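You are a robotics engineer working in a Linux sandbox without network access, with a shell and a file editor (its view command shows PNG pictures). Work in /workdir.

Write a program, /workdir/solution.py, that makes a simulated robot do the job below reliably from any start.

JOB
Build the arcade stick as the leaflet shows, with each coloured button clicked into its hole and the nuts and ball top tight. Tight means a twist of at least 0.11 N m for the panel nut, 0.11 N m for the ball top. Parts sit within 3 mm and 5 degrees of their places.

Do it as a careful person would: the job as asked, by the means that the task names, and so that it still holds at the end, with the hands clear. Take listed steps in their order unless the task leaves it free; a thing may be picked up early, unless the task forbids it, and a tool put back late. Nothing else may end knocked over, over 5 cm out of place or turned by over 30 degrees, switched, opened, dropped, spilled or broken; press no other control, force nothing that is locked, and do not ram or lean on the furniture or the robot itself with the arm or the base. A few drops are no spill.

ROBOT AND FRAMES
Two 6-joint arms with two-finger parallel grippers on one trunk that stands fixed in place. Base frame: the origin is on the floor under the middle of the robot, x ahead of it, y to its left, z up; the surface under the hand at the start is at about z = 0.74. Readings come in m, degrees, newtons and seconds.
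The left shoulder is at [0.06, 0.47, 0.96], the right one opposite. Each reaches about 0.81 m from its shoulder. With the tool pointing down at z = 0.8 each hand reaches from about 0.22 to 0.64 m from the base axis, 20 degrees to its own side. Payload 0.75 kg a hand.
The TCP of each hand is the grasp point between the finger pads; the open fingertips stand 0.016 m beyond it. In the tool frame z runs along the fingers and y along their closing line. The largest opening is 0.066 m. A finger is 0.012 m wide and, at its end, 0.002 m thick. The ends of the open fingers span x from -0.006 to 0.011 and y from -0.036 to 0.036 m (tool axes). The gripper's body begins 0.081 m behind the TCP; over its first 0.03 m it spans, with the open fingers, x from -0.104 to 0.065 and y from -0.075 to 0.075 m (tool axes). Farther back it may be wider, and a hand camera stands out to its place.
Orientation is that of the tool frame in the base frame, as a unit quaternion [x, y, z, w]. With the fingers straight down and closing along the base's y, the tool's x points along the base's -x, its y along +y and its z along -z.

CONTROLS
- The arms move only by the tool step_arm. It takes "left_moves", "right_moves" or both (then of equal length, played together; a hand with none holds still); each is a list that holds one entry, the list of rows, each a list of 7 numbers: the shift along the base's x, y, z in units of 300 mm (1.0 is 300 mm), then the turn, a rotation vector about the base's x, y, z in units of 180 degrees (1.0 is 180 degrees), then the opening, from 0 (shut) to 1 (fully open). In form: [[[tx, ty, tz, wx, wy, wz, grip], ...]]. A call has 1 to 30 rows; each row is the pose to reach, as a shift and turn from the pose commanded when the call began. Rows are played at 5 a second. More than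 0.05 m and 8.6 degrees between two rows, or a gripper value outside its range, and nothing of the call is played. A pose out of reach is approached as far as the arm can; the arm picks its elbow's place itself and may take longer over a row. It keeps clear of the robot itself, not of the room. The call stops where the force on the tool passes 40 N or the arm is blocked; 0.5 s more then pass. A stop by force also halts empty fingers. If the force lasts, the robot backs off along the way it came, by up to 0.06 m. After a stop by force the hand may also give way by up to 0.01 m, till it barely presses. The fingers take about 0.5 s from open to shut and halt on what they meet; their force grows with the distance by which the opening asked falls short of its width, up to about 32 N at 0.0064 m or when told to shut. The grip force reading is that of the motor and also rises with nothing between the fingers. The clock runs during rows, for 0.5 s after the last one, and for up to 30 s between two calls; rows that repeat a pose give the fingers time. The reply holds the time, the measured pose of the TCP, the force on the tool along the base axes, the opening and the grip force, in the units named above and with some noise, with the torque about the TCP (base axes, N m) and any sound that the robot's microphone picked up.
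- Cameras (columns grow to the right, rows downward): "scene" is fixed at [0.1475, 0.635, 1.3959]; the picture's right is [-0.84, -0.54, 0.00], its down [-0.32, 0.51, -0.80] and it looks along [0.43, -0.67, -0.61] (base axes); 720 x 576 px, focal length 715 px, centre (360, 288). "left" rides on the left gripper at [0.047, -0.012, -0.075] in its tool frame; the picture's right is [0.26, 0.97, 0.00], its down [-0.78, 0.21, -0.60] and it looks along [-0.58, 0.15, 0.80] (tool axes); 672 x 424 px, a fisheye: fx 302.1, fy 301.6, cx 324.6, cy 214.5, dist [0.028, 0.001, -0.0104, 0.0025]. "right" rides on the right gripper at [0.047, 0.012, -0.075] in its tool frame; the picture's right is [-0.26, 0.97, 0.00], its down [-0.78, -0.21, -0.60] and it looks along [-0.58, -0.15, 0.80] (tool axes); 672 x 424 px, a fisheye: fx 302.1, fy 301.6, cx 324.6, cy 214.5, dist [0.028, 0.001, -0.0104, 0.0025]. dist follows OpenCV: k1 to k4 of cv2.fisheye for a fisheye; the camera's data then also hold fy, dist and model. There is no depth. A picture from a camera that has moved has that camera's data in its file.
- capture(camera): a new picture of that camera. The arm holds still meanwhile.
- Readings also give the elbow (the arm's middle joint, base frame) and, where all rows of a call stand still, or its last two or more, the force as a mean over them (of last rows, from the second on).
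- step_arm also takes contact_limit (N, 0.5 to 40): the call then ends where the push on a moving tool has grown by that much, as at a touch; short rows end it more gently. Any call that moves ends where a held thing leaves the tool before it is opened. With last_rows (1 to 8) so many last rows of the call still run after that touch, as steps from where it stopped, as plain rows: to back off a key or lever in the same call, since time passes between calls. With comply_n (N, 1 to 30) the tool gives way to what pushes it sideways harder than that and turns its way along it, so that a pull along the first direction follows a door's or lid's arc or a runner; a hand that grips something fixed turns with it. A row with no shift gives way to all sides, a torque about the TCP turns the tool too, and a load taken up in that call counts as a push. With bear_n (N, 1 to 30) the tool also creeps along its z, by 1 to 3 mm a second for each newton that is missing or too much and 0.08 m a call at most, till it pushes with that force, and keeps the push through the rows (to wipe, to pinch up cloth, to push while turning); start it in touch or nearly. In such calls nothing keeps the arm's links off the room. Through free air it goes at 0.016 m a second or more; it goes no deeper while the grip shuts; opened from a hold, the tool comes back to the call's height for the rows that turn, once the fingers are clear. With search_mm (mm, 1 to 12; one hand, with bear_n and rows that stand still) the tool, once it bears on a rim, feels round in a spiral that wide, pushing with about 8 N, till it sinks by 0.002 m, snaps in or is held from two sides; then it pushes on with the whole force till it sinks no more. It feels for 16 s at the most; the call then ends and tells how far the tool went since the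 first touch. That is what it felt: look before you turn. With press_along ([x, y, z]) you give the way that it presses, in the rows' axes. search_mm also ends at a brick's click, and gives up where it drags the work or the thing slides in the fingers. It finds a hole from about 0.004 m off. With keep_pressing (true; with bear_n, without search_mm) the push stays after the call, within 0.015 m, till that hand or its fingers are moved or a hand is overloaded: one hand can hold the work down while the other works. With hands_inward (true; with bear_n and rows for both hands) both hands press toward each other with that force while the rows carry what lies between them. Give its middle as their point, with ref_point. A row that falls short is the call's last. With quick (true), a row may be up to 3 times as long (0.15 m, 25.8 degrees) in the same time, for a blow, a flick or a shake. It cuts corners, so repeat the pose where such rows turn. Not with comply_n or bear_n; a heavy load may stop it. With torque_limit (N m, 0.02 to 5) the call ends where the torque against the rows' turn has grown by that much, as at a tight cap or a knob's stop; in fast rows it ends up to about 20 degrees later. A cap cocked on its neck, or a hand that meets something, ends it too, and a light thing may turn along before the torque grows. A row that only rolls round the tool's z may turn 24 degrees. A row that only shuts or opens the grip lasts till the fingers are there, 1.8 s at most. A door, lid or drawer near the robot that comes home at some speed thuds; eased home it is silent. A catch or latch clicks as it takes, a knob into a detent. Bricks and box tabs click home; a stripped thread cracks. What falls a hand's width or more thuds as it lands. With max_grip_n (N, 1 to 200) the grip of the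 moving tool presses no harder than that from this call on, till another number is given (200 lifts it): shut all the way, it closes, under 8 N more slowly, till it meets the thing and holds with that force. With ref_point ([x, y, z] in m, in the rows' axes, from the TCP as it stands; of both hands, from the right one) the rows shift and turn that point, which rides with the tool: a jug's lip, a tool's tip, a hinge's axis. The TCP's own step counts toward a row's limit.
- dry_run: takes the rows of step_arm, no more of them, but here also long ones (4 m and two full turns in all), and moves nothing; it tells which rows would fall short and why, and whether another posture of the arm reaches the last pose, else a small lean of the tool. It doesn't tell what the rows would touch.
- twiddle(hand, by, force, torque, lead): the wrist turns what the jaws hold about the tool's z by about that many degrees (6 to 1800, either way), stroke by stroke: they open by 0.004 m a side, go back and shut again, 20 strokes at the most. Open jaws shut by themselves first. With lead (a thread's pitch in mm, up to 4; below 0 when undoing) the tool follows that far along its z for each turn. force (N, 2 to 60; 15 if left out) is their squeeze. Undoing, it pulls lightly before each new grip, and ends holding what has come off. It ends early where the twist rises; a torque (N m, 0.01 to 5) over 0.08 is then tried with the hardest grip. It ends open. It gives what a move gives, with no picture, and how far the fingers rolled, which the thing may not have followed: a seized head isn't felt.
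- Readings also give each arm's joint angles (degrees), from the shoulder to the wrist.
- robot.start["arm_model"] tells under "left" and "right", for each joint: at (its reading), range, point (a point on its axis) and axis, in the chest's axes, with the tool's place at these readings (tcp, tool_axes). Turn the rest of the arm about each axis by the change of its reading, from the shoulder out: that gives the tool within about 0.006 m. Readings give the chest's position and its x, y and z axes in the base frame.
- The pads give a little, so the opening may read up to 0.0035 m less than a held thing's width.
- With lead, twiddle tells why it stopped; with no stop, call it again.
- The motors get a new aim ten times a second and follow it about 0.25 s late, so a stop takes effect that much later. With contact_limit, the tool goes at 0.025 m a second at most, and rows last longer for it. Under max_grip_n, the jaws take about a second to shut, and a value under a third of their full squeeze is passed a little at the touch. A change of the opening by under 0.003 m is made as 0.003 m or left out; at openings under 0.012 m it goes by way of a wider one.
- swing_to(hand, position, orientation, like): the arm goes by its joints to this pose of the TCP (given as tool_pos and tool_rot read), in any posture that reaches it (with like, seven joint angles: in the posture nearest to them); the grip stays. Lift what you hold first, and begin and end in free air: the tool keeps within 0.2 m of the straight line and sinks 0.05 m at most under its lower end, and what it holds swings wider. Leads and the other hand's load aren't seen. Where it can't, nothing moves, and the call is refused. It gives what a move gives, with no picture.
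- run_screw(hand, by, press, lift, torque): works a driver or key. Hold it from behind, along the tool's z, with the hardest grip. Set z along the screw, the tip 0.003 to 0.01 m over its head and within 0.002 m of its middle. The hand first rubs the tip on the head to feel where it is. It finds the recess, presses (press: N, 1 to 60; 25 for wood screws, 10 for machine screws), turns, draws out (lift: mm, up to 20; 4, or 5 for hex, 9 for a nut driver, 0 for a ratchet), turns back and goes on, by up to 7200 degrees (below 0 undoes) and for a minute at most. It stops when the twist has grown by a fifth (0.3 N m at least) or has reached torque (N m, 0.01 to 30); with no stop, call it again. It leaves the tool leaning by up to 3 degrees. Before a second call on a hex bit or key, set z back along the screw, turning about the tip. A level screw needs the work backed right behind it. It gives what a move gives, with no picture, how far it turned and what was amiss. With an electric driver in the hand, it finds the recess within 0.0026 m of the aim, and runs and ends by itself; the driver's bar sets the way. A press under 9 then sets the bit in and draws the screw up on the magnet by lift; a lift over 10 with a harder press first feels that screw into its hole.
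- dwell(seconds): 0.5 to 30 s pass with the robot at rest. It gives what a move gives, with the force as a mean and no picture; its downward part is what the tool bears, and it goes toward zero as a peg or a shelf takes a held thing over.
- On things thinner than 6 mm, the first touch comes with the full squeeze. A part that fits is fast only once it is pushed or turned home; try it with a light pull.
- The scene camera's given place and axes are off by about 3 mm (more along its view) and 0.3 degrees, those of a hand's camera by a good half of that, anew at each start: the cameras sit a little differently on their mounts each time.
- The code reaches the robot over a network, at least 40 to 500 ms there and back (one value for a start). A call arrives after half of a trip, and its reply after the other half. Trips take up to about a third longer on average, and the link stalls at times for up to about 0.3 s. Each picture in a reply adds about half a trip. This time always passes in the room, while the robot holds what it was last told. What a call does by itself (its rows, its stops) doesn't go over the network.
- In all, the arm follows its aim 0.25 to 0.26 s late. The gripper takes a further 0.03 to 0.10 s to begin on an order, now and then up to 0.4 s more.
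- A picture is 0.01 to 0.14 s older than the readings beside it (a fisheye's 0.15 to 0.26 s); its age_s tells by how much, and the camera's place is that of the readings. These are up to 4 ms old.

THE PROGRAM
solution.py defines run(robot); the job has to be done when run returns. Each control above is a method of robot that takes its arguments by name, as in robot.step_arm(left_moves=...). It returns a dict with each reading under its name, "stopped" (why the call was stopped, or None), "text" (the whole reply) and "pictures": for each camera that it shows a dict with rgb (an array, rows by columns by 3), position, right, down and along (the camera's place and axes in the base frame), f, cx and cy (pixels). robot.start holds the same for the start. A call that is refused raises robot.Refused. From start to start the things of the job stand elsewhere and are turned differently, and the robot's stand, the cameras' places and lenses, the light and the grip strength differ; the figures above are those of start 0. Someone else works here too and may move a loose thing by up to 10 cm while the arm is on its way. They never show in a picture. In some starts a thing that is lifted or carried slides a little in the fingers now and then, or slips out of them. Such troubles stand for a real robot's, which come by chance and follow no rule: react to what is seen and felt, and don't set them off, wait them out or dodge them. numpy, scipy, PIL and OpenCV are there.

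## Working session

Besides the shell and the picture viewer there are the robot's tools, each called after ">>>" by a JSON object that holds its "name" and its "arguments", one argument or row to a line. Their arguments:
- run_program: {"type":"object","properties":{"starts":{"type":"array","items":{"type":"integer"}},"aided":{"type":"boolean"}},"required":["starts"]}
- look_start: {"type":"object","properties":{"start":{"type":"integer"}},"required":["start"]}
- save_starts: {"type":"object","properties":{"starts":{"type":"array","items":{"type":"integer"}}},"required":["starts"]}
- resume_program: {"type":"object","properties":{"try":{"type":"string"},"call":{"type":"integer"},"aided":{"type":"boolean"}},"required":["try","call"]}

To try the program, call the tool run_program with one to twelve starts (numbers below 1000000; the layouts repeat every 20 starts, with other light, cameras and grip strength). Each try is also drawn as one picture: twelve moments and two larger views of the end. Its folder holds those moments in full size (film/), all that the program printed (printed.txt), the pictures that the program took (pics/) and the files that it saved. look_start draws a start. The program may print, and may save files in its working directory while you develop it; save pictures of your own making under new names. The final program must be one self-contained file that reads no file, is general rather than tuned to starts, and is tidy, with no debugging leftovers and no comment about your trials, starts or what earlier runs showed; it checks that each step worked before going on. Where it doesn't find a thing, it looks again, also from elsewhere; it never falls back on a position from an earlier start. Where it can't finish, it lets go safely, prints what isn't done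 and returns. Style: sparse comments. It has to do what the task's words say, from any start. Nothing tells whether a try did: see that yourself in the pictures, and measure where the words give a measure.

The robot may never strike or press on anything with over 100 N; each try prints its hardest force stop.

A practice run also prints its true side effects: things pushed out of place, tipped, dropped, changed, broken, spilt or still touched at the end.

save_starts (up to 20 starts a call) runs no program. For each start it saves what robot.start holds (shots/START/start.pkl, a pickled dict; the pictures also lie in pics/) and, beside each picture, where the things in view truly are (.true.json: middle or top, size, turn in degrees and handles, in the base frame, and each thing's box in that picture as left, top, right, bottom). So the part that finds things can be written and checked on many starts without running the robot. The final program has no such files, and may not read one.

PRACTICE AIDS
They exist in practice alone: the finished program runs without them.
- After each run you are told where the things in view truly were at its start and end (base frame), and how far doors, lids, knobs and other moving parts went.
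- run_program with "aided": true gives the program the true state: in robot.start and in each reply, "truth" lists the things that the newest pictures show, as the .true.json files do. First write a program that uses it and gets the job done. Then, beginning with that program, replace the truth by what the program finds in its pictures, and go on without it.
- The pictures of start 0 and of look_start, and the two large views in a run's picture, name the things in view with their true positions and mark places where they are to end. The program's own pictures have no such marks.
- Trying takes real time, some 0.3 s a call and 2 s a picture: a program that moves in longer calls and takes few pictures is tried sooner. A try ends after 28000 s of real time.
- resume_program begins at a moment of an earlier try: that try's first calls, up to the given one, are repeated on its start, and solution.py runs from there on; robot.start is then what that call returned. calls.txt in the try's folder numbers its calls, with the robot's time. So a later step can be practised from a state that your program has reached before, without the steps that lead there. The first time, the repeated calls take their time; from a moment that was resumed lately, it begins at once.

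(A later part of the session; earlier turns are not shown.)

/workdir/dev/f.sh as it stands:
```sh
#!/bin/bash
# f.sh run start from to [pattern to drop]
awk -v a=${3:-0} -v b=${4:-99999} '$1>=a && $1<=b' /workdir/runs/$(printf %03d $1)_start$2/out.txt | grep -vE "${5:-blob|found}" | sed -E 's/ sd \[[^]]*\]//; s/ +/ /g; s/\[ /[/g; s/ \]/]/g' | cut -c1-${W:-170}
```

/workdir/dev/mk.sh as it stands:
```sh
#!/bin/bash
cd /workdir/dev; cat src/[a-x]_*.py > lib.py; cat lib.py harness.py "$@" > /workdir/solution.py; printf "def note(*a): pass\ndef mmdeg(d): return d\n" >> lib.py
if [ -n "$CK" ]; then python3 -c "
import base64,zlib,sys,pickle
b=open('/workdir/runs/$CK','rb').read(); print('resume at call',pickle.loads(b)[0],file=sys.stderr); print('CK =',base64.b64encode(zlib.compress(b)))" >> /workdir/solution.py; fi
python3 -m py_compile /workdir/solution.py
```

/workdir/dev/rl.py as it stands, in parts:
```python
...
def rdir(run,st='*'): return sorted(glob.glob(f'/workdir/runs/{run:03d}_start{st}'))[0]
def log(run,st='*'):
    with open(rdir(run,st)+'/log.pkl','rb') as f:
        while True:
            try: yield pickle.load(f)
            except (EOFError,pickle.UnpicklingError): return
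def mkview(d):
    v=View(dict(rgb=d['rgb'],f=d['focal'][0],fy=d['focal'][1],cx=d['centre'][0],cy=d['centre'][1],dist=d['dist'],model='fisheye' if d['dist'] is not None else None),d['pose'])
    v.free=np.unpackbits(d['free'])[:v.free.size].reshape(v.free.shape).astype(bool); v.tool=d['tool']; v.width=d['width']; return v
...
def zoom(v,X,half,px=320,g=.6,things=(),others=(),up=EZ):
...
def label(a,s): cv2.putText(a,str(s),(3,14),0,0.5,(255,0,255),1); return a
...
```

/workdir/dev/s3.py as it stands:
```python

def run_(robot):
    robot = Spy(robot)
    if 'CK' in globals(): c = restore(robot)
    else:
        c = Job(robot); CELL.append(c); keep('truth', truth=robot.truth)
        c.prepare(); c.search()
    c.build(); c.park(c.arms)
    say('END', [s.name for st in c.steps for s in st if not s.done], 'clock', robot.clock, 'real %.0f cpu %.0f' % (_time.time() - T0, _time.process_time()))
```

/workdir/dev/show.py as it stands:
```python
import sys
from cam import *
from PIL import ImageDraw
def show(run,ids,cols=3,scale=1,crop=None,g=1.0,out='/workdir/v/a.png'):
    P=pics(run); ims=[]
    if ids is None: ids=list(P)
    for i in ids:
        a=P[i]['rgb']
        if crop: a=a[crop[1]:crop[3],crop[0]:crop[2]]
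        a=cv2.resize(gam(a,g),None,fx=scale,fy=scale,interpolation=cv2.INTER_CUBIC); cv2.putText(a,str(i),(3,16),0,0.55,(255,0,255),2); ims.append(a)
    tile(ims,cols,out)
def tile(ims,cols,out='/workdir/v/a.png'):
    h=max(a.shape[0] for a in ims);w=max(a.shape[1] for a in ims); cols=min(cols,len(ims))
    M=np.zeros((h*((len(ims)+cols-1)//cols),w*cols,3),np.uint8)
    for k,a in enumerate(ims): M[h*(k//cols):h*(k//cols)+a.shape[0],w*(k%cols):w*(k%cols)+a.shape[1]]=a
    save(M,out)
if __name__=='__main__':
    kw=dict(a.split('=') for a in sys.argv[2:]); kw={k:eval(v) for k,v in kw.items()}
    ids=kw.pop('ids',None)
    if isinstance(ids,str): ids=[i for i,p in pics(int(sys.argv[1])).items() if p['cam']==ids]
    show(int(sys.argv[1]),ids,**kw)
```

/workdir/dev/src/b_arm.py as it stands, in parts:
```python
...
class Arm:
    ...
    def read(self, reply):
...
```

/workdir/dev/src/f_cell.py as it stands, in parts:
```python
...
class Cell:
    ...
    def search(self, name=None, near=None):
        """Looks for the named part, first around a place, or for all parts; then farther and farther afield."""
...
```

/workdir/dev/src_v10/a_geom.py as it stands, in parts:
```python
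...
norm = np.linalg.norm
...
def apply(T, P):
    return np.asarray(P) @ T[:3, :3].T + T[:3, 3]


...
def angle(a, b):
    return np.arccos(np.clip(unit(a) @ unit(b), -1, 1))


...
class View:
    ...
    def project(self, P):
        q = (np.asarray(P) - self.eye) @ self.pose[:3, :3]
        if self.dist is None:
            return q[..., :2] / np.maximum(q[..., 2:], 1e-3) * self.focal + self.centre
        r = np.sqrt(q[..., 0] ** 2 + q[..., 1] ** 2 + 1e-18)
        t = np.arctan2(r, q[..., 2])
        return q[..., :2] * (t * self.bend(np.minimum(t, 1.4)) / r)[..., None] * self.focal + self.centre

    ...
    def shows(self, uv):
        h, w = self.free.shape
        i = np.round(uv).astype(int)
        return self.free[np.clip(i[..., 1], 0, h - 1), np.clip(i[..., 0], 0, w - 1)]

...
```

```bash
cd /workdir/dev; python3 - <<'E'
import glob,re
for f in sorted(glob.glob('../runs/03[0-9]*/out.txt')+glob.glob('../runs/04*/out.txt')):
    kind=None; hits=[]; n=0
    for l in open(f):
        w=l.split()
        if len(w)>2 and w[1]=='SLOT': kind=w[2]; n+=1
        if 'thud' in l or 'left the' in l or 'leaves' in l or 'not in the fingers' in l or 'slip' in l: hits.append((w[0],kind,'thud' if 'thud' in l else ' '.join(w[3:9])[:28]))
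    if hits: print(f[8:20],n,hits[:4])
E
ls -d ../runs/03[0-9]* ../runs/04* | wc -l
```

```text
032_start2/o 7 [('503', 'nut', 'stopped in row 3 (right hand'), ('503', 'nut', 'right hand did not get throu')]
032_start4/o 8 [('364', 'panel', 'stopped in row 6 (left hand)'), ('364', 'panel', 'left hand did not get throug'), ('417', 'panel', 'panel is not in the fingers'), ('472', 'panel', 'stopped in row 6 (left hand)')]
034_start0/o 9 [('842', 'board', 'stopped in row 7 (right hand'), ('842', 'board', 'right hand did not get throu'), ('1285', 'board', 'stopped in row 7 (left hand)'), ('1285', 'board', 'left hand did not get throug')]
034_start7/o 27 [('340', 'panel', 'stopped in row 4 (left hand)'), ('340', 'panel', 'left hand did not get throug')]
034_start9/o 10 [('348', 'panel', 'thud')]
037_start12/ 19 [('580', 'nut', 'stopped in row 23 (left hand'), ('580', 'nut', 'left hand did not get throug')]
037_start17/ 5 [('518', 'nut', 'stopped in row 4 (right hand'), ('518', 'nut', 'right hand did not get throu')]
037_start3/o 4 [('314', 'nut', 'stopped in row 4 (right hand'), ('314', 'nut', 'right hand did not get throu')]
038_start4/o 0 [('389', None, 'stopped in row 6 (left hand)'), ('389', None, '0 8 12 TROUBLE the left'), ('424', None, 'stopped in row 3 (left hand)'), ('424', None, '0 6 32 TROUBLE the left')]
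039_start102 14 [('677', 'nut', 'stopped in row 22 (left hand'), ('677', 'nut', 'left hand did not get throug'), ('754', 'nut', 'stopped in row 30 (left hand'), ('754', 'nut', 'left hand did not get throug')]
039_start105 28 [('567', 'nut', 'stopped in row 19 (right han'), ('567', 'nut', 'right hand did not get throu'), ('1868', 'nut', 'nut is not in the fingers'), ('2757', 'nut', 'thud')]
039_start109 20 [('1029', 'blue', 'stopped in row 19 (right han'), ('1029', 'blue', 'right hand did not get throu')]
039_start113 20 [('583', 'nut', 'stopped in row 1 (right hand'), ('583', 'nut', 'right hand did not get throu')]
040_start105 19 [('748', 'nut', 'stopped in row 9 (left hand)'), ('748', 'nut', 'left hand did not get throug')]
040_start110 14 [('828', 'nut', 'stopped in row 10 (left hand'), ('828', 'nut', 'left hand did not get throug'), ('867', 'nut', 'stopped in row 30 (left hand'), ('867', 'nut', 'left hand did not get throug')]
040_start118 19 [('648', 'nut', 'stopped in row 6 (left hand)'), ('648', 'nut', 'left hand did not get throug')]
043_start130 25 [('1444', 'ball', 'thud')]
64
```

```bash
cd /workdir/dev; grep -h ">>" ../runs/*/out.txt | sed -E 's/^[0-9]+ +>> //; s/[0-9.-]+/N/g' | cut -c1-150 | sort | uniq -c | sort -rn | head -14; grep -l "thud" ../runs/*/out.txt | cut -c9-22 | tr '\n' ' '; grep -h "TROUBLE" ../runs/03[5-9]*/out.txt ../runs/04*/out.txt | sed -E 's/^[0-9]+ TROUBLE //; s/(red|blue|yellow|white) //; s/[0-9.-]+/N/g' | cut -c1-70| sort | uniq -c | sort -rn | head -30
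```

```text
    176 step_arm None ['heard: snap']
     44 step_arm stopped in row N (left hand): the torque grew by the amount asked; the commanded pose is now the measured one []
     42 step_arm stopped in row N (right hand): the torque grew by the amount asked; the commanded pose is now the measured one []
     27 step_arm stopped in row N (left hand): the held thing left the tool; the commanded pose is now the measured one []
      8 step_arm stopped in row N (right hand): the held thing left the tool; the commanded pose is now the measured one []
      3 step_arm stopped in row N (left hand): the force on the tool passed its limit at N N (the readings are from after the stop); the commanded pose is now
      3 step_arm None ['heard: thud']
      1 twiddle the arm has no room for the strokes []
034_start9/out 039_start105/o 043_start130/o      16 the left hand did not get through: stopped in row N (left hand): the h
     15 the nut cannot be brought to its place
     10 the nut does not go into its place
      9 the panel cannot be set down the way it is held
      7 no ball is in sight
      6 the right hand does not reach that far
      6 the nut got away while it was turned
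      6 the ball does not go into its place
      5 the right hand did not get through: stopped in row N (right hand): the
      5 the nut sits fast
      4 the right hand did not get through: out of reach
      4 the button does not go into its place
      4 the board cannot be set down the way it is held
      4 N RES N N N N TROUBLE the left hand did not get through: stopped in ro
      3 the nut does not sit right
      2 the left hand does not reach that far
      2 the ball does not sit right
      1 the washer cannot be set down the way it is held
      1 the nut is not in the fingers as expected
      1 the nut cannot be set down the way it is held
      1 the left hand did not get through: out of reach
      1 the fingers missed the sleeve
      1 the fingers missed the nut
      1 the fingers missed the board
      1 N RES N N N N TROUBLE the fingers missed the panel
```

```bash
cd /workdir/dev; python3 - <<'E'
import glob,re
for f in sorted(glob.glob('../runs/*/out.txt')):
    L=open(f).read().split('\n'); kind=None
    for i,l in enumerate(L):
        w=l.split()
        if len(w)>2 and w[1]=='SLOT': kind=w[2]
        if 'held thing left' in l:
            prev=[x.split()[1] for x in L[max(0,i-4):i] if len(x.split())>1]
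            if 'stroke' not in prev: print(f[8:20],w[0],kind,w[6],prev)
E
```

```text
018_start13/ 68 None 4 ['shut', 'look', 'refit', 'TRUTH']
032_start2/o 503 nut 3 ['at', 'shut', 'look', 'refit']
032_start2/o 503 nut not ['shut', 'look', 'refit', '>>']
032_start4/o 364 panel 6 ['look', 'refit', 'look', 'refit']
032_start4/o 364 panel not ['refit', 'look', 'refit', '>>']
032_start4/o 472 panel 6 ['at', 'shut', 'look', 'refit']
032_start4/o 472 panel not ['shut', 'look', 'refit', '>>']
032_start4/o 529 panel 4 ['at', 'shut', 'look', 'refit']
032_start4/o 529 panel not ['shut', 'look', 'refit', '>>']
032_start4/o 583 panel 6 ['at', 'shut', 'look', 'refit']
032_start4/o 583 panel not ['shut', 'look', 'refit', '>>']
034_start0/o 842 board 7 ['at', 'shut', 'look', 'refit']
034_start0/o 842 board not ['shut', 'look', 'refit', '>>']
034_start0/o 1285 board 7 ['at', 'shut', 'look', 'refit']
034_start0/o 1285 board not ['shut', 'look', 'refit', '>>']
034_start7/o 340 panel 4 ['at', 'shut', 'look', 'refit']
034_start7/o 340 panel not ['shut', 'look', 'refit', '>>']
037_start17/ 518 nut 4 ['refit', 'seat', 'settle', 'settle']
037_start17/ 518 nut not ['seat', 'settle', 'settle', '>>']
037_start3/o 314 nut 4 ['sink', 'sink', 'rests', 'turned']
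037_start3/o 314 nut not ['sink', 'rests', 'turned', '>>']
038_start4/o 389 None 6 ['sink', 'sink', 'at', 'shut']
038_start4/o 389 None TROUBLE ['sink', 'at', 'shut', '>>']
038_start4/o 424 None 3 ['at', 'shut', 'look', 'refit']
038_start4/o 424 None TROUBLE ['shut', 'look', 'refit', '>>']
038_start4/o 440 None 4 ['at', 'shut', 'look', 'refit']
038_start4/o 440 None TROUBLE ['shut', 'look', 'refit', '>>']
038_start4/o 468 None 4 ['sink', 'sink', 'at', 'shut']
038_start4/o 468 None TROUBLE ['sink', 'at', 'shut', '>>']
039_start109 1029 blue 19 ['at', 'shut', 'look', 'refit']
039_start109 1029 blue not ['shut', 'look', 'refit', '>>']
```

```bash
cd /workdir/dev; diff -r src_v10 src | grep '^[<>]' | cut -c1-160; ./mk.sh common.py s3.py
```

```text
>             self.adrift |= norm(self.force) > 33
> LANDMARKS = ('panel', 'nut', 'button', 'sleeve')
<         if arm.adrift:
>         if arm.adrift or norm(arm.at - up[:3, 3]) > 0.015:
<         return [self.case] + [p for p in self.parts if p.fitted and p.kind == 'panel'] + [self.bench] * (not near)
>         return [self.case] + [p for p in self.parts if p.fitted and p.kind in LANDMARKS] + [self.bench] * (not near)
< SQUEEZE = {'joystick': 32, 'board': 25, 'panel': 32, 'nut': 28, 'button': 15, 'sleeve': 12, 'washer': 6, 'ball': 15}
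> SQUEEZE = {'joystick': 32, 'board': 25, 'panel': 32, 'nut': 28, 'button': 25, 'sleeve': 12, 'washer': 6, 'ball': 15}
<         for height in (5 * MM, 8 * MM):
<             arm.move(shifted(start, height * EZ), 0.02, free=False)
>         for height in (5, 8, 11, 14):
>             arm.move(shifted(start, height * MM * EZ), 0.02, free=False)
>             if height > 5 and arm.force[2] < -6:
>                 break
>         # A held button looks a little nearer to the camera than it is.
>         parallax = 0.5 * MM * np.cross(EZ, arm.pose[:3, 1]) * (part.kind == 'button')
<             aside = 0.4 * MM * np.sqrt(max(k - 1, 0)) * level(2.4 * k)
>             aside = 0.4 * MM * np.sqrt(max(k - 1, 0)) * level(2.4 * k) + parallax
>             if off > 3 * MM:
>                 continue
<         before, after = (len(list(itertools.takewhile(free, range(s, 7 * s, s)))) for s in (1, -1))
>         before, after = (len(list(itertools.takewhile(free, ks))) for ks in (range(1, 7), range(-1, -16, -1)))
<         arm.heard, before = '', arm.force[2]
>         arm.heard = ''
<             if 'snap' in arm.heard or arm.force[2] - before > 25:
>             if 'snap' in arm.heard or norm(arm.force) > 25:
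<         high = 0.009 if slot.kind in FASTENED else HOME
>         high = {'button': 0.012, 'nut': 0.009, 'ball': 0.009}.get(slot.kind, HOME)
```

>>> {"name": "run_program", "arguments": {
  "starts": [150,155,141,142,144,145,148,149,152,154]
}}

```text
start 150: the program ran to its end; ended at 4272 s after 1722 calls; force stops 0; side effects: none; picture: runs/044_start150/film.png
truly, at the start (base frame, m): encoder board middle [0.3, 0.08, 0.766], turned -90.0 degrees; joystick unit middle [0.305, -0.076, 0.794], turned 6.0 degrees; top panel middle [0.415, 0.228, 0.765], turned 0.0 degrees; shaft sleeve middle [0.403, -0.154, 0.768], turned 120.0 degrees; dust washer middle [0.283, -0.175, 0.761], turned -90.0 degrees; panel nut middle [0.331, -0.158, 0.756], turned 9.0 degrees; panel nut middle [0.347, -0.209, 0.756], turned -90.0 degrees; panel nut middle [0.311, -0.331, 0.756], turned 171.0 degrees; panel nut middle [0.282, -0.394, 0.746], turned 13.0 degrees; blue arcade button middle [0.369, -0.367, 0.755], turned 136.0 degrees; red arcade button middle [0.409, -0.246, 0.765], turned -90.0 degrees; yellow arcade button middle [0.433, -0.389, 0.755], turned 26.0 degrees; white arcade button middle [0.353, -0.261, 0.765], turned 118.0 degrees; white arcade button middle [0.409, -0.192, 0.765], turned -90.0 degrees; yellow arcade button middle [0.461, -0.192, 0.765], turned -90.0 degrees; blue arcade button middle [0.513, -0.192, 0.765], turned -90.0 degrees
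truly, at the end (base frame, m): top panel middle [0.444, -0.01, 0.801], turned -88.0 degrees; shaft sleeve middle [0.443, 0.06, 0.82], turned 80.0 degrees; dust washer middle [0.443, 0.059, 0.804], turned -162.0 degrees; panel nut middle [0.384, -0.117, 0.809], turned 30.0 degrees; panel nut middle [0.512, -0.112, 0.809], turned -101.0 degrees; panel nut middle [0.376, 0.091, 0.809], turned -44.0 degrees; panel nut middle [0.504, 0.096, 0.809], turned 83.0 degrees; blue arcade button middle [0.44, -0.067, 0.795], turned 160.0 degrees; red arcade button middle [0.476, -0.029, 0.795], turned -108.0 degrees; yellow arcade button middle [0.439, -0.031, 0.795], turned 57.0 degrees; white arcade button middle [0.425, 0.003, 0.795], turned -161.0 degrees; white arcade button middle [0.474, -0.101, 0.795], turned -98.0 degrees; yellow arcade button middle [0.478, -0.065, 0.795], turned -83.0 degrees; blue arcade button middle [0.463, 0.004, 0.795], turned -89.0 degrees; red arcade button middle [0.436, -0.103, 0.795], turned -114.0 degrees; ball top middle [0.443, 0.06, 0.855], turned -131.0 degrees
the joystick does not go into its place

start 155: the program ran to its end; ended at 3613 s after 1261 calls; force stops 0; side effects: none; picture: runs/044_start155/film.png
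truly, at the start (base frame, m): encoder board middle [0.35, 0.08, 0.766], turned -90.0 degrees; joystick unit middle [0.35, -0.032, 0.794], turned -90.0 degrees; top panel middle [0.465, 0.228, 0.765], turned 0.0 degrees; shaft sleeve middle [0.337, -0.11, 0.768], turned -90.0 degrees; dust washer middle [0.333, -0.175, 0.761], turned -90.0 degrees; panel nut middle [0.388, -0.1, 0.756], turned -101.0 degrees; panel nut middle [0.35, -0.324, 0.756], turned -22.0 degrees; panel nut middle [0.393, -0.179, 0.756], turned 132.0 degrees; panel nut middle [0.419, -0.319, 0.756], turned 178.0 degrees; blue arcade button middle [0.553, -0.362, 0.755], turned 78.0 degrees; red arcade button middle [0.459, -0.246, 0.765], turned -90.0 degrees; yellow arcade button middle [0.511, -0.246, 0.765], turned -90.0 degrees; white arcade button middle [0.563, -0.246, 0.765], turned -90.0 degrees; white arcade button middle [0.459, -0.192, 0.765], turned -90.0 degrees; yellow arcade button middle [0.354, -0.371, 0.755], turned 70.0 degrees; blue arcade button middle [0.496, -0.363, 0.755], turned -31.0 degrees
truly, at the end (base frame, m): top panel middle [0.491, -0.013, 0.801], turned -91.0 degrees; shaft sleeve middle [0.495, 0.058, 0.82], turned -66.0 degrees; dust washer middle [0.494, 0.057, 0.804], turned -166.0 degrees; panel nut middle [0.425, -0.115, 0.809], turned -62.0 degrees; panel nut middle [0.557, 0.09, 0.809], turned 44.0 degrees; panel nut middle [0.553, -0.118, 0.809], turned -158.0 degrees; panel nut middle [0.429, 0.093, 0.809], turned -51.0 degrees; blue arcade button middle [0.485, -0.069, 0.795], turned 112.0 degrees; red arcade button middle [0.523, -0.034, 0.795], turned -11.0 degrees; yellow arcade button middle [0.523, -0.07, 0.795], turned -50.0 degrees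; white arcade button middle [0.474, 0.001, 0.795], turned -100.0 degrees; white arcade button middle [0.516, -0.105, 0.795], turned -91.0 degrees; yellow arcade button middle [0.485, -0.033, 0.795], turned 16.0 degrees; red arcade button middle [0.478, -0.105, 0.795], turned -70.0 degrees; ball top middle [0.494, 0.058, 0.855], turned -130.0 degrees

start 141: the program ran to its end; ended at 8805 s after 3187 calls; force stops 0; side effects: none; picture: runs/044_start141/film.png
truly, at the start (base frame, m): encoder board middle [0.4, 0.08, 0.766], turned -90.0 degrees; joystick unit middle [0.369, -0.037, 0.794], turned 10.0 degrees; top panel middle [0.515, 0.228, 0.765], turned 0.0 degrees; shaft sleeve middle [0.407, -0.323, 0.768], turned -37.0 degrees; dust washer middle [0.383, -0.175, 0.761], turned -90.0 degrees; panel nut middle [0.428, -0.168, 0.756], turned 21.0 degrees; panel nut middle [0.559, -0.377, 0.746], turned -47.0 degrees; panel nut middle [0.405, -0.39, 0.746], turned -38.0 degrees; panel nut middle [0.433, -0.216, 0.756], turned 8.0 degrees; blue arcade button middle [0.61, -0.357, 0.755], turned 94.0 degrees; red arcade button middle [0.461, -0.297, 0.765], turned -62.0 degrees; yellow arcade button middle [0.495, -0.379, 0.755], turned 1.0 degrees; white arcade button middle [0.613, -0.246, 0.765], turned -90.0 degrees; white arcade button middle [0.509, -0.192, 0.765], turned -90.0 degrees; yellow arcade button middle [0.561, -0.192, 0.765], turned -90.0 degrees; blue arcade button middle [0.613, -0.192, 0.765], turned -90.0 degrees
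truly, at the end (base frame, m): joystick unit middle [0.522, 0.079, 0.801], turned 90.0 degrees; top panel middle [0.52, 0.008, 0.801], turned -90.0 degrees; shaft sleeve middle [0.522, 0.079, 0.82], turned 88.0 degrees; dust washer middle [0.523, 0.078, 0.835], turned 39.0 degrees; panel nut middle [0.454, -0.095, 0.809], turned 43.0 degrees; panel nut middle [0.456, 0.113, 0.809], turned 40.0 degrees; panel nut middle [0.584, 0.112, 0.809], turned 46.0 degrees; panel nut middle [0.582, -0.096, 0.809], turned -40.0 degrees; blue arcade button middle [0.513, -0.048, 0.795], turned 122.0 degrees; red arcade button middle [0.507, -0.084, 0.795], turned -41.0 degrees; yellow arcade button middle [0.514, -0.012, 0.795], turned -34.0 degrees; white arcade button middle [0.502, 0.022, 0.795], turned -71.0 degrees; white arcade button middle [0.545, -0.084, 0.795], turned -83.0 degrees; yellow arcade button middle [0.551, -0.048, 0.795], turned -102.0 degrees; blue arcade button middle [0.54, 0.022, 0.795], turned -39.0 degrees; red arcade button middle [0.552, -0.012, 0.795], turned -13.0 degrees
the right hand did not get through: stopped in row 3 (right hand): the held thing left the tool; the commanded pose is now the measured one
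no washer is in sight
no washer is in sight
no washer is in sight
no washer is in sight
no washer is in sight
no washer is in sight
no washer is in sight

start 142: the program ran to its end; ended at 3767 s after 1386 calls; force stops 0; side effects: none; picture: runs/044_start142/film.png
truly, at the start (base frame, m): encoder board middle [0.35, 0.08, 0.766], turned -90.0 degrees; joystick unit middle [0.306, -0.05, 0.794], turned 67.0 degrees; top panel middle [0.465, 0.228, 0.765], turned 0.0 degrees; shaft sleeve middle [0.504, -0.152, 0.768], turned -178.0 degrees; dust washer middle [0.333, -0.175, 0.761], turned -90.0 degrees; panel nut middle [0.385, -0.175, 0.756], turned 0.0 degrees; panel nut middle [0.397, -0.241, 0.756], turned -33.0 degrees; panel nut middle [0.439, -0.336, 0.756], turned -9.0 degrees; panel nut middle [0.394, -0.303, 0.756], turned -156.0 degrees; blue arcade button middle [0.554, -0.368, 0.755], turned -128.0 degrees; red arcade button middle [0.497, -0.358, 0.755], turned -70.0 degrees; yellow arcade button middle [0.511, -0.246, 0.765], turned -90.0 degrees; white arcade button middle [0.563, -0.246, 0.765], turned -90.0 degrees; white arcade button middle [0.459, -0.192, 0.765], turned -90.0 degrees; yellow arcade button middle [0.511, -0.192, 0.765], turned -90.0 degrees; blue arcade button middle [0.563, -0.192, 0.765], turned -90.0 degrees
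truly, at the end (base frame, m): top panel middle [0.491, -0.013, 0.801], turned -90.0 degrees; shaft sleeve middle [0.492, 0.058, 0.82], turned 148.0 degrees; dust washer middle [0.492, 0.058, 0.804], turned -8.0 degrees; panel nut middle [0.428, -0.116, 0.809], turned 23.0 degrees; panel nut middle [0.556, -0.115, 0.809], turned 61.0 degrees; panel nut middle [0.554, 0.092, 0.809], turned 40.0 degrees; panel nut middle [0.426, 0.092, 0.809], turned 171.0 degrees; blue arcade button middle [0.486, -0.069, 0.795], turned -97.0 degrees; red arcade button middle [0.48, -0.105, 0.795], turned -40.0 degrees; yellow arcade button middle [0.486, -0.033, 0.795], turned -65.0 degrees; white arcade button middle [0.473, 0.001, 0.795], turned -89.0 degrees; white arcade button middle [0.518, -0.105, 0.795], turned -86.0 degrees; yellow arcade button middle [0.524, -0.068, 0.795], turned -85.0 degrees; blue arcade button middle [0.511, 0.001, 0.795], turned -45.0 degrees; red arcade button middle [0.524, -0.032, 0.795], turned 166.0 degrees; ball top middle [0.492, 0.058, 0.855], turned 74.0 degrees

start 144: the program ran to its end; ended at 9257 s after 3545 calls; force stops 0; side effects: none; picture: runs/044_start144/film.png
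truly, at the start (base frame, m): encoder board middle [0.4, 0.08, 0.766], turned -90.0 degrees; joystick unit middle [0.311, 0.085, 0.788], turned 103.0 degrees; top panel middle [0.515, 0.228, 0.765], turned 0.0 degrees; shaft sleeve middle [0.408, -0.115, 0.768], turned -48.0 degrees; dust washer middle [0.383, -0.175, 0.761], turned -90.0 degrees; panel nut middle [0.457, -0.158, 0.756], turned -86.0 degrees; panel nut middle [0.447, -0.209, 0.756], turned -90.0 degrees; panel nut middle [0.39, -0.309, 0.756], turned -171.0 degrees; panel nut middle [0.447, -0.315, 0.756], turned -90.0 degrees; blue arcade button middle [0.62, -0.396, 0.755], turned -33.0 degrees; red arcade button middle [0.509, -0.246, 0.765], turned -90.0 degrees; yellow arcade button middle [0.531, -0.376, 0.755], turned 159.0 degrees; white arcade button middle [0.563, -0.376, 0.755], turned -67.0 degrees; white arcade button middle [0.445, -0.27, 0.765], turned -157.0 degrees; yellow arcade button middle [0.561, -0.192, 0.765], turned -90.0 degrees; blue arcade button middle [0.613, -0.192, 0.765], turned -90.0 degrees
truly, at the end (base frame, m): joystick unit middle [0.523, 0.079, 0.801], turned -89.0 degrees; top panel middle [0.523, 0.008, 0.801], turned -88.0 degrees; shaft sleeve middle [0.522, 0.079, 0.82], turned -65.0 degrees; dust washer middle [0.524, 0.079, 0.835], turned -29.0 degrees; panel nut middle [0.461, -0.097, 0.809], turned -62.0 degrees; panel nut middle [0.589, -0.094, 0.809], turned -127.0 degrees; panel nut middle [0.584, 0.114, 0.809], turned -101.0 degrees; panel nut middle [0.456, 0.111, 0.809], turned -51.0 degrees; blue arcade button middle [0.518, -0.048, 0.795], turned 73.0 degrees; red arcade button middle [0.555, -0.011, 0.795], turned -122.0 degrees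; yellow arcade button middle [0.517, -0.012, 0.795], turned 160.0 degrees; white arcade button middle [0.504, 0.022, 0.795], turned -1.0 degrees; white arcade button middle [0.551, -0.083, 0.795], turned 175.0 degrees; yellow arcade button middle [0.556, -0.047, 0.795], turned -99.0 degrees; blue arcade button middle [0.542, 0.023, 0.795], turned -47.0 degrees; red arcade button middle [0.513, -0.084, 0.795], turned -68.0 degrees
the right hand did not get through: stopped in row 2 (right hand): the held thing left the tool; the commanded pose is now the measured one
no washer is in sight
no washer is in sight
no washer is in sight
no washer is in sight
no washer is in sight
no washer is in sight
no washer is in sight

start 145: the program ran to its end; ended at 3889 s after 1524 calls; force stops 0; side effects: none; picture: runs/044_start145/film.png
truly, at the start (base frame, m): encoder board middle [0.4, 0.08, 0.766], turned -90.0 degrees; joystick unit middle [0.311, -0.039, 0.788], turned 76.0 degrees; top panel middle [0.515, 0.228, 0.765], turned 0.0 degrees; shaft sleeve middle [0.402, -0.122, 0.768], turned -81.0 degrees; dust washer middle [0.383, -0.175, 0.761], turned -90.0 degrees; panel nut middle [0.438, -0.17, 0.756], turned 120.0 degrees; panel nut middle [0.454, -0.267, 0.756], turned 134.0 degrees; panel nut middle [0.386, -0.395, 0.746], turned 21.0 degrees; panel nut middle [0.492, -0.338, 0.756], turned -26.0 degrees; blue arcade button middle [0.398, -0.303, 0.765], turned 5.0 degrees; red arcade button middle [0.509, -0.246, 0.765], turned -90.0 degrees; yellow arcade button middle [0.561, -0.246, 0.765], turned -90.0 degrees; white arcade button middle [0.555, -0.367, 0.755], turned -123.0 degrees; white arcade button middle [0.509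, -0.192, 0.765], turned -90.0 degrees; yellow arcade button middle [0.561, -0.192, 0.765], turned -90.0 degrees; blue arcade button middle [0.613, -0.192, 0.765], turned -90.0 degrees
truly, at the end (base frame, m): top panel middle [0.515, 0.009, 0.801], turned -89.0 degrees; shaft sleeve middle [0.516, 0.08, 0.82], turned -82.0 degrees; dust washer middle [0.516, 0.08, 0.804], turned 12.0 degrees; panel nut middle [0.453, -0.095, 0.809], turned 139.0 degrees; panel nut middle [0.581, -0.093, 0.809], turned -128.0 degrees; panel nut middle [0.578, 0.115, 0.809], turned 105.0 degrees; panel nut middle [0.45, 0.113, 0.809], turned 73.0 degrees; blue arcade button middle [0.51, -0.047, 0.795], turned 91.0 degrees; red arcade button middle [0.548, -0.01, 0.795], turned -15.0 degrees; yellow arcade button middle [0.51, -0.011, 0.795], turned -40.0 degrees; white arcade button middle [0.497, 0.023, 0.795], turned -33.0 degrees; white arcade button middle [0.543, -0.082, 0.795], turned -86.0 degrees; yellow arcade button middle [0.548, -0.046, 0.795], turned -49.0 degrees; blue arcade button middle [0.535, 0.024, 0.795], turned -37.0 degrees; red arcade button middle [0.505, -0.083, 0.795], turned 149.0 degrees; ball top middle [0.516, 0.08, 0.855], turned -12.0 degrees
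the left hand did not get through: stopped in row 5 (left hand): the held thing left the tool; the commanded pose is now the measured one

start 148: the program ran to its end; ended at 3761 s after 1535 calls; force stops 0; side effects: none; picture: runs/044_start148/film.png
truly, at the start (base frame, m): encoder board middle [0.45, 0.08, 0.766], turned -90.0 degrees; joystick unit middle [0.37, -0.032, 0.789], turned -67.0 degrees; top panel middle [0.565, 0.228, 0.765], turned 0.0 degrees; shaft sleeve middle [0.482, -0.245, 0.768], turned 88.0 degrees; dust washer middle [0.433, -0.175, 0.761], turned -90.0 degrees; panel nut middle [0.434, -0.331, 0.756], turned -49.0 degrees; panel nut middle [0.517, -0.269, 0.756], turned 16.0 degrees; panel nut middle [0.554, -0.348, 0.751], turned -154.0 degrees; panel nut middle [0.484, -0.122, 0.756], turned 42.0 degrees; blue arcade button middle [0.663, -0.3, 0.765], turned -90.0 degrees; red arcade button middle [0.621, -0.36, 0.755], turned -101.0 degrees; yellow arcade button middle [0.611, -0.246, 0.765], turned -90.0 degrees; white arcade button middle [0.663, -0.246, 0.765], turned -90.0 degrees; white arcade button middle [0.427, -0.229, 0.765], turned -22.0 degrees; yellow arcade button middle [0.611, -0.192, 0.765], turned -90.0 degrees; blue arcade button middle [0.452, -0.394, 0.755], turned -67.0 degrees
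truly, at the end (base frame, m): top panel middle [0.553, 0.019, 0.801], turned -92.0 degrees; shaft sleeve middle [0.557, 0.089, 0.82], turned 35.0 degrees; dust washer middle [0.557, 0.089, 0.804], turned -19.0 degrees; panel nut middle [0.492, 0.126, 0.809], turned -107.0 degrees; panel nut middle [0.485, -0.082, 0.809], turned 65.0 degrees; panel nut middle [0.62, 0.121, 0.809], turned 6.0 degrees; panel nut middle [0.613, -0.087, 0.809], turned 124.0 degrees; blue arcade button middle [0.545, -0.037, 0.795], turned -67.0 degrees; red arcade button middle [0.537, -0.072, 0.795], turned -87.0 degrees; yellow arcade button middle [0.546, -0.001, 0.795], turned -107.0 degrees; white arcade button middle [0.575, -0.074, 0.795], turned -71.0 degrees; white arcade button middle [0.535, 0.034, 0.795], turned 66.0 degrees; yellow arcade button middle [0.583, -0.038, 0.795], turned -52.0 degrees; blue arcade button middle [0.573, 0.032, 0.795], turned -92.0 degrees; red arcade button middle [0.584, -0.002, 0.795], turned -108.0 degrees; ball top middle [0.557, 0.089, 0.855], turned -105.0 degrees
the board cannot be set down the way it is held

start 149: the program ran to its end; ended at 7918 s after 3215 calls; force stops 0; side effects: none; picture: runs/044_start149/film.png
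truly, at the start (base frame, m): encoder board middle [0.35, 0.03, 0.766], turned -90.0 degrees; joystick unit middle [0.336, -0.108, 0.794], turned -15.0 degrees; top panel middle [0.465, 0.178, 0.765], turned 0.0 degrees; dust washer middle [0.333, -0.225, 0.761], turned -90.0 degrees; panel nut middle [0.398, -0.254, 0.756], turned 179.0 degrees; panel nut middle [0.558, -0.432, 0.746], turned 36.0 degrees; panel nut middle [0.445, -0.428, 0.746], turned -45.0 degrees; panel nut middle [0.397, -0.365, 0.756], turned -90.0 degrees; blue arcade button middle [0.563, -0.35, 0.765], turned -90.0 degrees; red arcade button middle [0.459, -0.296, 0.765], turned -90.0 degrees; yellow arcade button middle [0.511, -0.296, 0.765], turned -90.0 degrees; white arcade button middle [0.563, -0.296, 0.765], turned -90.0 degrees; white arcade button middle [0.406, -0.3, 0.765], turned 92.0 degrees; yellow arcade button middle [0.361, -0.425, 0.755], turned 8.0 degrees; blue arcade button middle [0.503, -0.425, 0.755], turned -137.0 degrees; red arcade button middle [0.335, -0.349, 0.765], turned 101.0 degrees
truly, at the end (base frame, m): joystick unit middle [0.481, 0.025, 0.801], turned -91.0 degrees; top panel middle [0.478, -0.046, 0.801], turned -92.0 degrees; shaft sleeve middle [0.481, 0.025, 0.82], turned -41.0 degrees; dust washer middle [0.482, 0.024, 0.835], turned -133.0 degrees; panel nut middle [0.411, -0.147, 0.809], turned -171.0 degrees; panel nut middle [0.544, 0.057, 0.809], turned 123.0 degrees; panel nut middle [0.416, 0.061, 0.809], turned -55.0 degrees; panel nut middle [0.539, -0.15, 0.809], turned -129.0 degrees; blue arcade button middle [0.498, -0.032, 0.795], turned -25.0 degrees; red arcade button middle [0.509, -0.066, 0.795], turned -115.0 degrees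; yellow arcade button middle [0.508, -0.102, 0.795], turned -66.0 degrees; white arcade button middle [0.501, -0.138, 0.795], turned -114.0 degrees; white arcade button middle [0.46, -0.031, 0.795], turned 71.0 degrees; yellow arcade button middle [0.471, -0.065, 0.795], turned -26.0 degrees; blue arcade button middle [0.47, -0.101, 0.795], turned -103.0 degrees; red arcade button middle [0.463, -0.137, 0.795], turned 111.0 degrees
the right hand did not get through: stopped in row 3 (right hand): the held thing left the tool; the commanded pose is now the measured one
no washer is in sight
no washer is in sight
no washer is in sight
no washer is in sight
no washer is in sight
no washer is in sight
no washer is in sight

start 152: the program ran to its end; ended at 4082 s after 1457 calls; force stops 0; side effects: none; picture: runs/044_start152/film.png
truly, at the start (base frame, m): encoder board middle [0.3, 0.03, 0.766], turned -90.0 degrees; joystick unit middle [0.226, -0.082, 0.79], turned 117.0 degrees; top panel middle [0.415, 0.178, 0.765], turned 0.0 degrees; shaft sleeve middle [0.322, -0.218, 0.768], turned -76.0 degrees; dust washer middle [0.283, -0.225, 0.761], turned -90.0 degrees; panel nut middle [0.3, -0.291, 0.756], turned -107.0 degrees; panel nut middle [0.421, -0.435, 0.746], turned -129.0 degrees; panel nut middle [0.364, -0.308, 0.756], turned -63.0 degrees; panel nut middle [0.34, -0.17, 0.756], turned 87.0 degrees; blue arcade button middle [0.513, -0.35, 0.765], turned -90.0 degrees; red arcade button middle [0.334, -0.421, 0.755], turned -41.0 degrees; yellow arcade button middle [0.288, -0.346, 0.765], turned -136.0 degrees; white arcade button middle [0.513, -0.296, 0.765], turned -90.0 degrees; white arcade button middle [0.409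, -0.242, 0.765], turned -90.0 degrees; yellow arcade button middle [0.511, -0.209, 0.765], turned 81.0 degrees; blue arcade button middle [0.411, -0.384, 0.765], turned 16.0 degrees
truly, at the end (base frame, m): top panel middle [0.437, -0.058, 0.801], turned -85.0 degrees; shaft sleeve middle [0.433, 0.012, 0.82], turned -5.0 degrees; dust washer middle [0.434, 0.012, 0.804], turned -9.0 degrees; panel nut middle [0.365, 0.041, 0.809], turned 0.0 degrees; panel nut middle [0.492, 0.051, 0.809], turned -1.0 degrees; panel nut middle [0.51, -0.156, 0.809], turned -6.0 degrees; panel nut middle [0.382, -0.167, 0.809], turned 123.0 degrees; blue arcade button middle [0.456, -0.042, 0.795], turned -31.0 degrees; red arcade button middle [0.433, -0.151, 0.795], turned -12.0 degrees; yellow arcade button middle [0.433, -0.078, 0.795], turned 172.0 degrees; white arcade button middle [0.418, -0.045, 0.795], turned -100.0 degrees; white arcade button middle [0.471, -0.147, 0.795], turned -76.0 degrees; yellow arcade button middle [0.474, -0.111, 0.795], turned 65.0 degrees; blue arcade button middle [0.436, -0.114, 0.795], turned 51.0 degrees; red arcade button middle [0.471, -0.075, 0.795], turned -40.0 degrees; ball top middle [0.433, 0.012, 0.855], turned 102.0 degrees

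start 154: the program ran to its end; ended at 3866 s after 1489 calls; force stops 0; side effects: none; picture: runs/044_start154/film.png
truly, at the start (base frame, m): encoder board middle [0.35, 0.08, 0.766], turned -90.0 degrees; joystick unit middle [0.299, -0.022, 0.794], turned -79.0 degrees; top panel middle [0.465, 0.228, 0.765], turned 0.0 degrees; shaft sleeve middle [0.413, -0.171, 0.768], turned -123.0 degrees; dust washer middle [0.333, -0.175, 0.761], turned -90.0 degrees; panel nut middle [0.486, -0.393, 0.746], turned -69.0 degrees; panel nut middle [0.397, -0.209, 0.756], turned -90.0 degrees; panel nut middle [0.395, -0.299, 0.756], turned -49.0 degrees; panel nut middle [0.415, -0.38, 0.746], turned 126.0 degrees; blue arcade button middle [0.615, -0.365, 0.755], turned -128.0 degrees; red arcade button middle [0.459, -0.246, 0.765], turned -90.0 degrees; yellow arcade button middle [0.511, -0.246, 0.765], turned -90.0 degrees; white arcade button middle [0.563, -0.246, 0.765], turned -90.0 degrees; white arcade button middle [0.459, -0.192, 0.765], turned -90.0 degrees; yellow arcade button middle [0.341, -0.377, 0.755], turned -156.0 degrees; blue arcade button middle [0.355, -0.233, 0.765], turned -178.0 degrees
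truly, at the end (base frame, m): top panel middle [0.495, -0.014, 0.801], turned -88.0 degrees; shaft sleeve middle [0.495, 0.057, 0.82], turned -40.0 degrees; dust washer middle [0.494, 0.056, 0.804], turned -9.0 degrees; panel nut middle [0.556, 0.093, 0.809], turned 32.0 degrees; panel nut middle [0.434, -0.119, 0.809], turned -59.0 degrees; panel nut middle [0.562, -0.115, 0.809], turned -90.0 degrees; panel nut middle [0.428, 0.089, 0.809], turned 108.0 degrees; blue arcade button middle [0.491, -0.07, 0.795], turned -84.0 degrees; red arcade button middle [0.527, -0.033, 0.795], turned -118.0 degrees; yellow arcade button middle [0.529, -0.069, 0.795], turned -82.0 degrees; white arcade button middle [0.476, 0.0, 0.795], turned -75.0 degrees; white arcade button middle [0.524, -0.105, 0.795], turned -88.0 degrees; yellow arcade button middle [0.489, -0.034, 0.795], turned -12.0 degrees; blue arcade button middle [0.514, 0.001, 0.795], turned 119.0 degrees; red arcade button middle [0.486, -0.106, 0.795], turned -73.0 degrees; ball top middle [0.495, 0.057, 0.855], turned -41.0 degrees
```

```bash
cd /workdir/dev; for s in 141 144 149; do echo == $s; n=$(grep -m1 "SLOT washer" ../runs/044_start$s/out.txt | cut -d' ' -f1); m=$(grep -m1 "held thing" ../runs/044_start$s/out.txt | cut -d' ' -f1); W=125 ./f.sh 44 $s $n $((m+1)) 'blob|found|truth|scene|settle' | grep -v "sink.*lag -\|sink.*lag 0" | tail -32; done
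```

```text
== 141
1394 PLAN washer [-167.2 -165.1 760.9] t0 s0.73 right cost 1.77 lean 45
1397 look right [-174.48 -161.01 793.73] innov [-1.26 0.51 0.16 0.04 -0.22 0.24] n 130 sh 0.90 
1397 refit washer [-0.44 0.92 0.45 -0.19 0.04 0.] n 80 sh 0.81 -> [-167.62 -164.18 760.53]
1401 at pick err [0.32 0.7 -1.59 -0.22 0.36 0.09] -0.001589062490348181
1402 shut width 37.4 of 38.0 7.0
1404 look right [-173.82 -160.45 793.82] innov [-0.06 0.34 -0.15 -0.03 -0.16 0.08] n 119 sh 0.91 
1404 refit washer [0.75 0.03 0.29 -0.24 -0.13 0.06] n 65 sh 0.82 -> [-168.63 -165.22 784.03]
1407 look right [-35.35 80.53 864.99] innov [0.37 -0.01 0.05 0.09 -0.09 -0.24] n 381 sh 0.67 
1407 refit washer [-0.33 -0.24 -0.02 -0.04 -0.02 0.02] n 64 sh 0.85 -> [-30.66 85.34 855.15]
1416 look right [-31.57 83.26 857.08] innov [0.4 0.12 -0.18 0.03 0.04 -0.17] n 397 sh 0.63 
1416 refit washer [-0.21 -0.13 0.07 0.02 0.14 -0.04] n 65 sh 0.83 -> [-27.12 88.2 847.29]
1416 seat 0 off 0.69 [0.28 -0.63 44.29 0.17 0.01 0.05]
1420 sink [-30.95 83.38 847.5] lag 2.6 [-0.8 -0.4 3.]
1421 sink [-30.45 83.86 847.2] lag 4.9 [-7. -6.9 4.9]
1421 blocked [1.28 -0.06 34.55 0.34 -0.28 0.08]
1430 look right [-30.55 85.23 859.05] innov [0.08 0.1 0.02 -0.09 0.01 -0.17] n 377 sh 0.69 
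1430 refit washer [-0.16 -0.22 0.22 0.96 -0.69 -0.03] n 65 sh 0.85 -> [-26.47 89.85 849.68]
1430 seat 1 off 1.39 [0.94 1.02 46.68 1.15 -1.01 -0.01]
1438 seat 1 off 1.76 [1.27 1.22 44.54 0.27 -0.08 0.13]
1442 seat 1 off 0.41 [0.18 0.37 44.68 0.31 -0.12 0.1]
1446 sink [-30.92 83.74 847.26] lag 2.3 [-4.8 -3.5 3.5]
1447 sink [-29.64 84.76 846.4] lag 4.1 [0.1 0.9 3.8]
1447 blocked [1.82 0.51 33.89 0.72 -0.38 0.07]
1456 look right [-30.68 83.84 855.16] innov [0.19 0.07 -0.16 -0.08 0.05 -0.2] n 396 sh 0.67 
1456 refit washer [-0.21 0.27 1.47 3.94 4.03 -0.04] n 64 sh 0.84 -> [-26.71 88.48 846.96]
1456 seat 2 off 0.66 [0.7 -0.35 43.96 4.06 3.85 -0.21]
1457 sink [-30.48 83.37 854.25] lag 2.2 [-1.1 -1.6 1.7]
1459 sink [-30.72 83.48 847.59] lag 1.3 [-0.4 -0.2 1.6]
1460 sink [-31.14 83.52 845.48] lag 2.0 [1.9 1.9 2.1]
1461 >> step_arm stopped in row 3 (right hand): the held thing left the tool; the commanded pose is now the measured one []
1461 TROUBLE the right hand did not get through: stopped in row 3 (right hand): the held thing left the tool; the commanded p
1462 sink [-27.8 81.82 839.13] lag 8.3 [0. -0.6 0.3]
== 144
1618 sink [-30.32 82.25 848.99] lag 2.5 [0.5 1. 2.8]
1619 sink [-29.97 82.6 848.5] lag 4.7 [-3.5 -3.2 5.4]
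1619 blocked [1.11 -0.29 34.44 0.52 -0.29 -0.03]
1628 look right [-32.08 82.2 860.24] innov [0.07 0.21 0.18 -0.09 -0.02 -0.12] n 366 sh 0.60 
1628 refit washer [-0.19 -0.12 0.47 1.52 0.12 -0.35] n 64 sh 0.92 -> [-27.93 87.09 849.78]
1628 seat 1 off 1.52 [-1.27 -0.83 46.78 1.47 0.16 -0.18]
1630 seat 1 off 0.16 [0.04 -0.15 46.46 0.26 -0.15 0.14]
1633 sink [-29.57 82.6 853.14] lag 2.3 [0.8 1.1 2.3]
1634 sink [-29.48 82.8 851.25] lag 3.0 [0.9 0.6 1.4]
1634 blocked [1.42 -0.51 37.53 0.35 -0.31 -0.22]
1640 look right [-31.27 83. 859.72] innov [-0.03 -0.49 -0.7 0.16 -0.36 0.36] n 367 sh 0.57 
1640 refit washer [-0.16 -0.11 0.07 0.08 0.11 -0.05] n 65 sh 0.92 -> [-27.22 87.2 848.61]
1640 seat 2 off 0.67 [-0.55 -0.72 45.61 0.27 -0.16 0.02]
1642 sink [-31.26 82.51 855.19] lag 1.8 [-0.5 -0.1 2.2]
1643 sink [-31.26 82.39 851.7] lag 1.0 [-0.7 -0.9 1.9]
1645 sink [-30.54 83.1 847.69] lag 2.8 [-5.2 -5.3 4.4]
1646 sink [-29.81 83.85 847.42] lag 5.1 [-1.4 -2.2 4.1]
1646 blocked [0.96 0.5 33.81 0.7 -0.47 -0.]
1655 look right [-29.28 84.61 862.33] innov [1.23 -0.15 0.02 0.35 0.19 -0.07] n 335 sh 0.58 
1655 refit washer [0.11 0.18 0.59 -0.3 2.69 -0.87] n 63 sh 0.92 -> [-24.66 89.2 852.35]
1655 seat 3 off 1.86 [2.01 1.27 49.35 0.16 2.68 -0.87]
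1663 seat 3 off 2.63 [1.53 -1.9 42.58 -0.1 0.02 -0.06]
1667 seat 3 off 0.44 [0.76 0.32 46.25 -0.02 0.12 -0.06]
1668 sink [-30.27 84.09 857.85] lag 1.7 [-0.1 0.2 2.3]
1669 sink [-30.09 83.8 855.68] lag 2.3 [0.5 1.3 2.1]
1670 sink [-30.29 83.99 852.97] lag 2.2 [0.3 0. 1.3]
1672 sink [-30.68 83.25 847.69] lag 2.6 [-0.3 -0.1 3.3]
1673 sink [-30.78 83.76 846.] lag 3.5 [-3.7 -4.8 3.7]
1673 blocked [0.44 0.66 33.18 0.45 -0.17 -0.03]
1674 >> step_arm stopped in row 2 (right hand): the held thing left the tool; the commanded pose is now the measured one []
1674 TROUBLE the right hand did not get through: stopped in row 2 (right hand): the held thing left the tool; the commanded p
1675 sink [-30.49 86.25 872.59] lag 9.0 [1.4 1.1 1.8]
== 149
1385 look right [-22.43 83.13 891.32] innov [-0.14 -0.13 -0.07 -0.06 0.01 -0.02] n 346 sh 0.70 
1385 refit sleeve [-0.53 0.12 0.51 -0.14 -0.03 -0.] n 42 sh 0.75 -> [-19.31 84.68 802.51]
1385 sits [-0.52 0.08 0.51 -0.13 -0.04 -10.]
1385 SLOT washer [1.88 70.19] clock 3329.4 real 2129 cpu 119 mem 520
1385 PLAN washer [-166.8 -165. 761.1] t0 s0.73 right cost 0.75 lean 25
1388 look right [-162.27 -163.98 794.81] innov [-1.06 -0.82 0.19 0.07 0.09 -0.11] n 161 sh 0.78 
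1388 refit washer [-0.38 -0.17 0.21 -0.04 -0.03 0.] n 86 sh 0.81 -> [-167.13 -165.19 760.5]
1393 sink [-165.12 -168.57 774.32] lag 1.4 [1. -0.1 1.]
1394 at pick err [0.3 -1.71 -1.99 -0.38 -0.1 -0.2] -0.0019945021806924146
1395 shut width 37.2 of 38.0 6.5
1397 look right [-164.9 -164.64 794.65] innov [0.08 -0.62 -0.08 0.09 -0.04 -0.1] n 148 sh 0.78 
1397 refit washer [-1.22 0.39 0.45 -1.22 2.05 -0.76] n 71 sh 0.79 -> [-167.54 -160.78 783.83]
1400 look right [-22.33 82.14 872.75] innov [0.45 0.1 -0.1 0.12 0. -0.05] n 382 sh 0.69 
1400 refit washer [-0.36 -0.08 0.05 0.41 0.31 -0.1] n 72 sh 0.86 -> [-19.03 85.67 861.98]
1409 look right [-21.31 81.65 861.01] innov [-0.27 -0.23 -0.11 -0.03 -0.01 0.] n 382 sh 0.66 
1409 refit washer [-0.13 -0.19 0.18 -0.25 0. 0.05] n 71 sh 0.86 -> [-18.54 84.66 850.43]
1409 seat 0 off 0.26 [0.25 0.06 47.43 -0.26 -0.02 0.06]
1410 sink [-20.52 81.54 859.52] lag 1.6 [1.2 1.5 1.6]
1411 sink [-20.78 80.85 856.51] lag 1.3 [-0.7 1.5 1.7]
1414 sink [-20.71 81.11 847.15] lag 1.1 [2.3 2.4 4.4]
1415 sink [-20.46 81.32 846.32] lag 3.1 [-1.9 -1.7 5.]
1415 blocked [1.31 -0.03 32.84 0.21 -0.11 -0.11]
1417 look right [-21.6 80.95 859.63] innov [-0.04 0.01 0.17 -0.02 -0.02 -0.03] n 387 sh 0.69 
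1417 refit washer [-0.2 0.18 0.94 7.58 -0.92 0.84] n 74 sh 0.83 -> [-18.86 84.14 850.42]
1417 seat 1 off 0.46 [-0.06 -0.46 47.42 7.42 -1.03 0.93]
1422 sink [-19.81 81.99 846.07] lag 1.9 [0.2 0.9 3.8]
1423 >> step_arm stopped in row 3 (right hand): the held thing left the tool; the commanded pose is now the measured one []
1423 TROUBLE the right hand did not get through: stopped in row 3 (right hand): the held thing left the tool; the commanded p
1424 >> step_arm stopped in row 3 (right hand): the held thing left the tool; the commanded pose is now the measured one []
```

```bash
cd /workdir/dev; cat > t107.py <<'E'
from rl import *
import sys,re
ims=[]
for st in (141,144,149):
    txt=open(rdir(44,st)+'/out.txt').read(); n0=int(re.search(r'^(\d+).*held thing',txt,re.M).group(1)); got=[]
    for t,n,kw in log(44,st):
        if t=='look' and n>n0:
            v=mkview(kw['view']); X=apply(kw['case'],(.002,.07,.835))
            if norm(v.eye-X)<.2 and v.shows(v.project(X)) and all(angle(v.eye-X,g.eye-X)>.4 for g in got): got.append(v); ims.append(label(zoom(v,X,.03,300),f'{st} {n}'))
            if len(got)==4: break
    ims+=[ims[-1]*0]*(4-len(got))
tile(ims,4)
E
python3 t107.py; W=150 ./f.sh 44 141 1461 1500 'settle|truth' | head -30
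```

```text
1461 >> step_arm stopped in row 3 (right hand): the held thing left the tool; the commanded pose is now the measured one []
1461 TROUBLE the right hand did not get through: stopped in row 3 (right hand): the held thing left the tool; the commanded pose is now the measured o
1462 sink [-27.8 81.82 839.13] lag 8.3 [0. -0.6 0.3]
1468 scene [-0.08 -0.58 -0.02 -0.01 0. 0.31] 0.7038351336007466
1468 SLOT washer [1.66 69.87] clock 3970.1 real 2444 cpu 129 mem 425
1472 look left [-53.67 86.72 868.17] innov [0.15 -0.14 -0.12 0.06 -0.2 -0.13] n 623 sh 0.59 
1476 look left [-40.8 97.74 870.46] innov [0.39 0.09 0.02 0.07 0.16 -0.04] n 695 sh 0.61 
1479 look left [-28.9 114.22 868.67] innov [0.33 -0.56 -1.14 -0.3 -0.22 -0.08] n 621 sh 0.57 
1479 blob [-27. 89. 803.] slot was:0.10/-14/t2 was:0.15/-35/t2 was:0.10/-60/t1
1482 look left [-106.44 252.77 907.97] innov [1.15 1.4 0.04 -0.39 0.64 -0.13] n 227 sh 0.59 
1485 look left [-63.34 81.45 910.73] innov [-0.5 0.07 -0.74 -0.04 -0.25 0.06] n 580 sh 0.64 
1488 look left [13.29 208.75 913.48] innov [0.95 0.06 -1.21 -0.13 0.45 0.21] n 297 sh 0.68 
1491 look left [-30.15 231.42 897.54] innov [-0.12 -1.21 -0.5 0.3 0.1 0.34] n 286 sh 0.70 
1494 look left [5.6 94.41 904.78] innov [-0.51 -0.45 -0.22 0.02 -0.45 -0.16] n 511 sh 0.63 
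1500 look right [-54.11 -74.9 903.71] innov [-0.46 -0.37 -0.1 0.13 -0.36 -0.01] n 680 sh 0.71 
```

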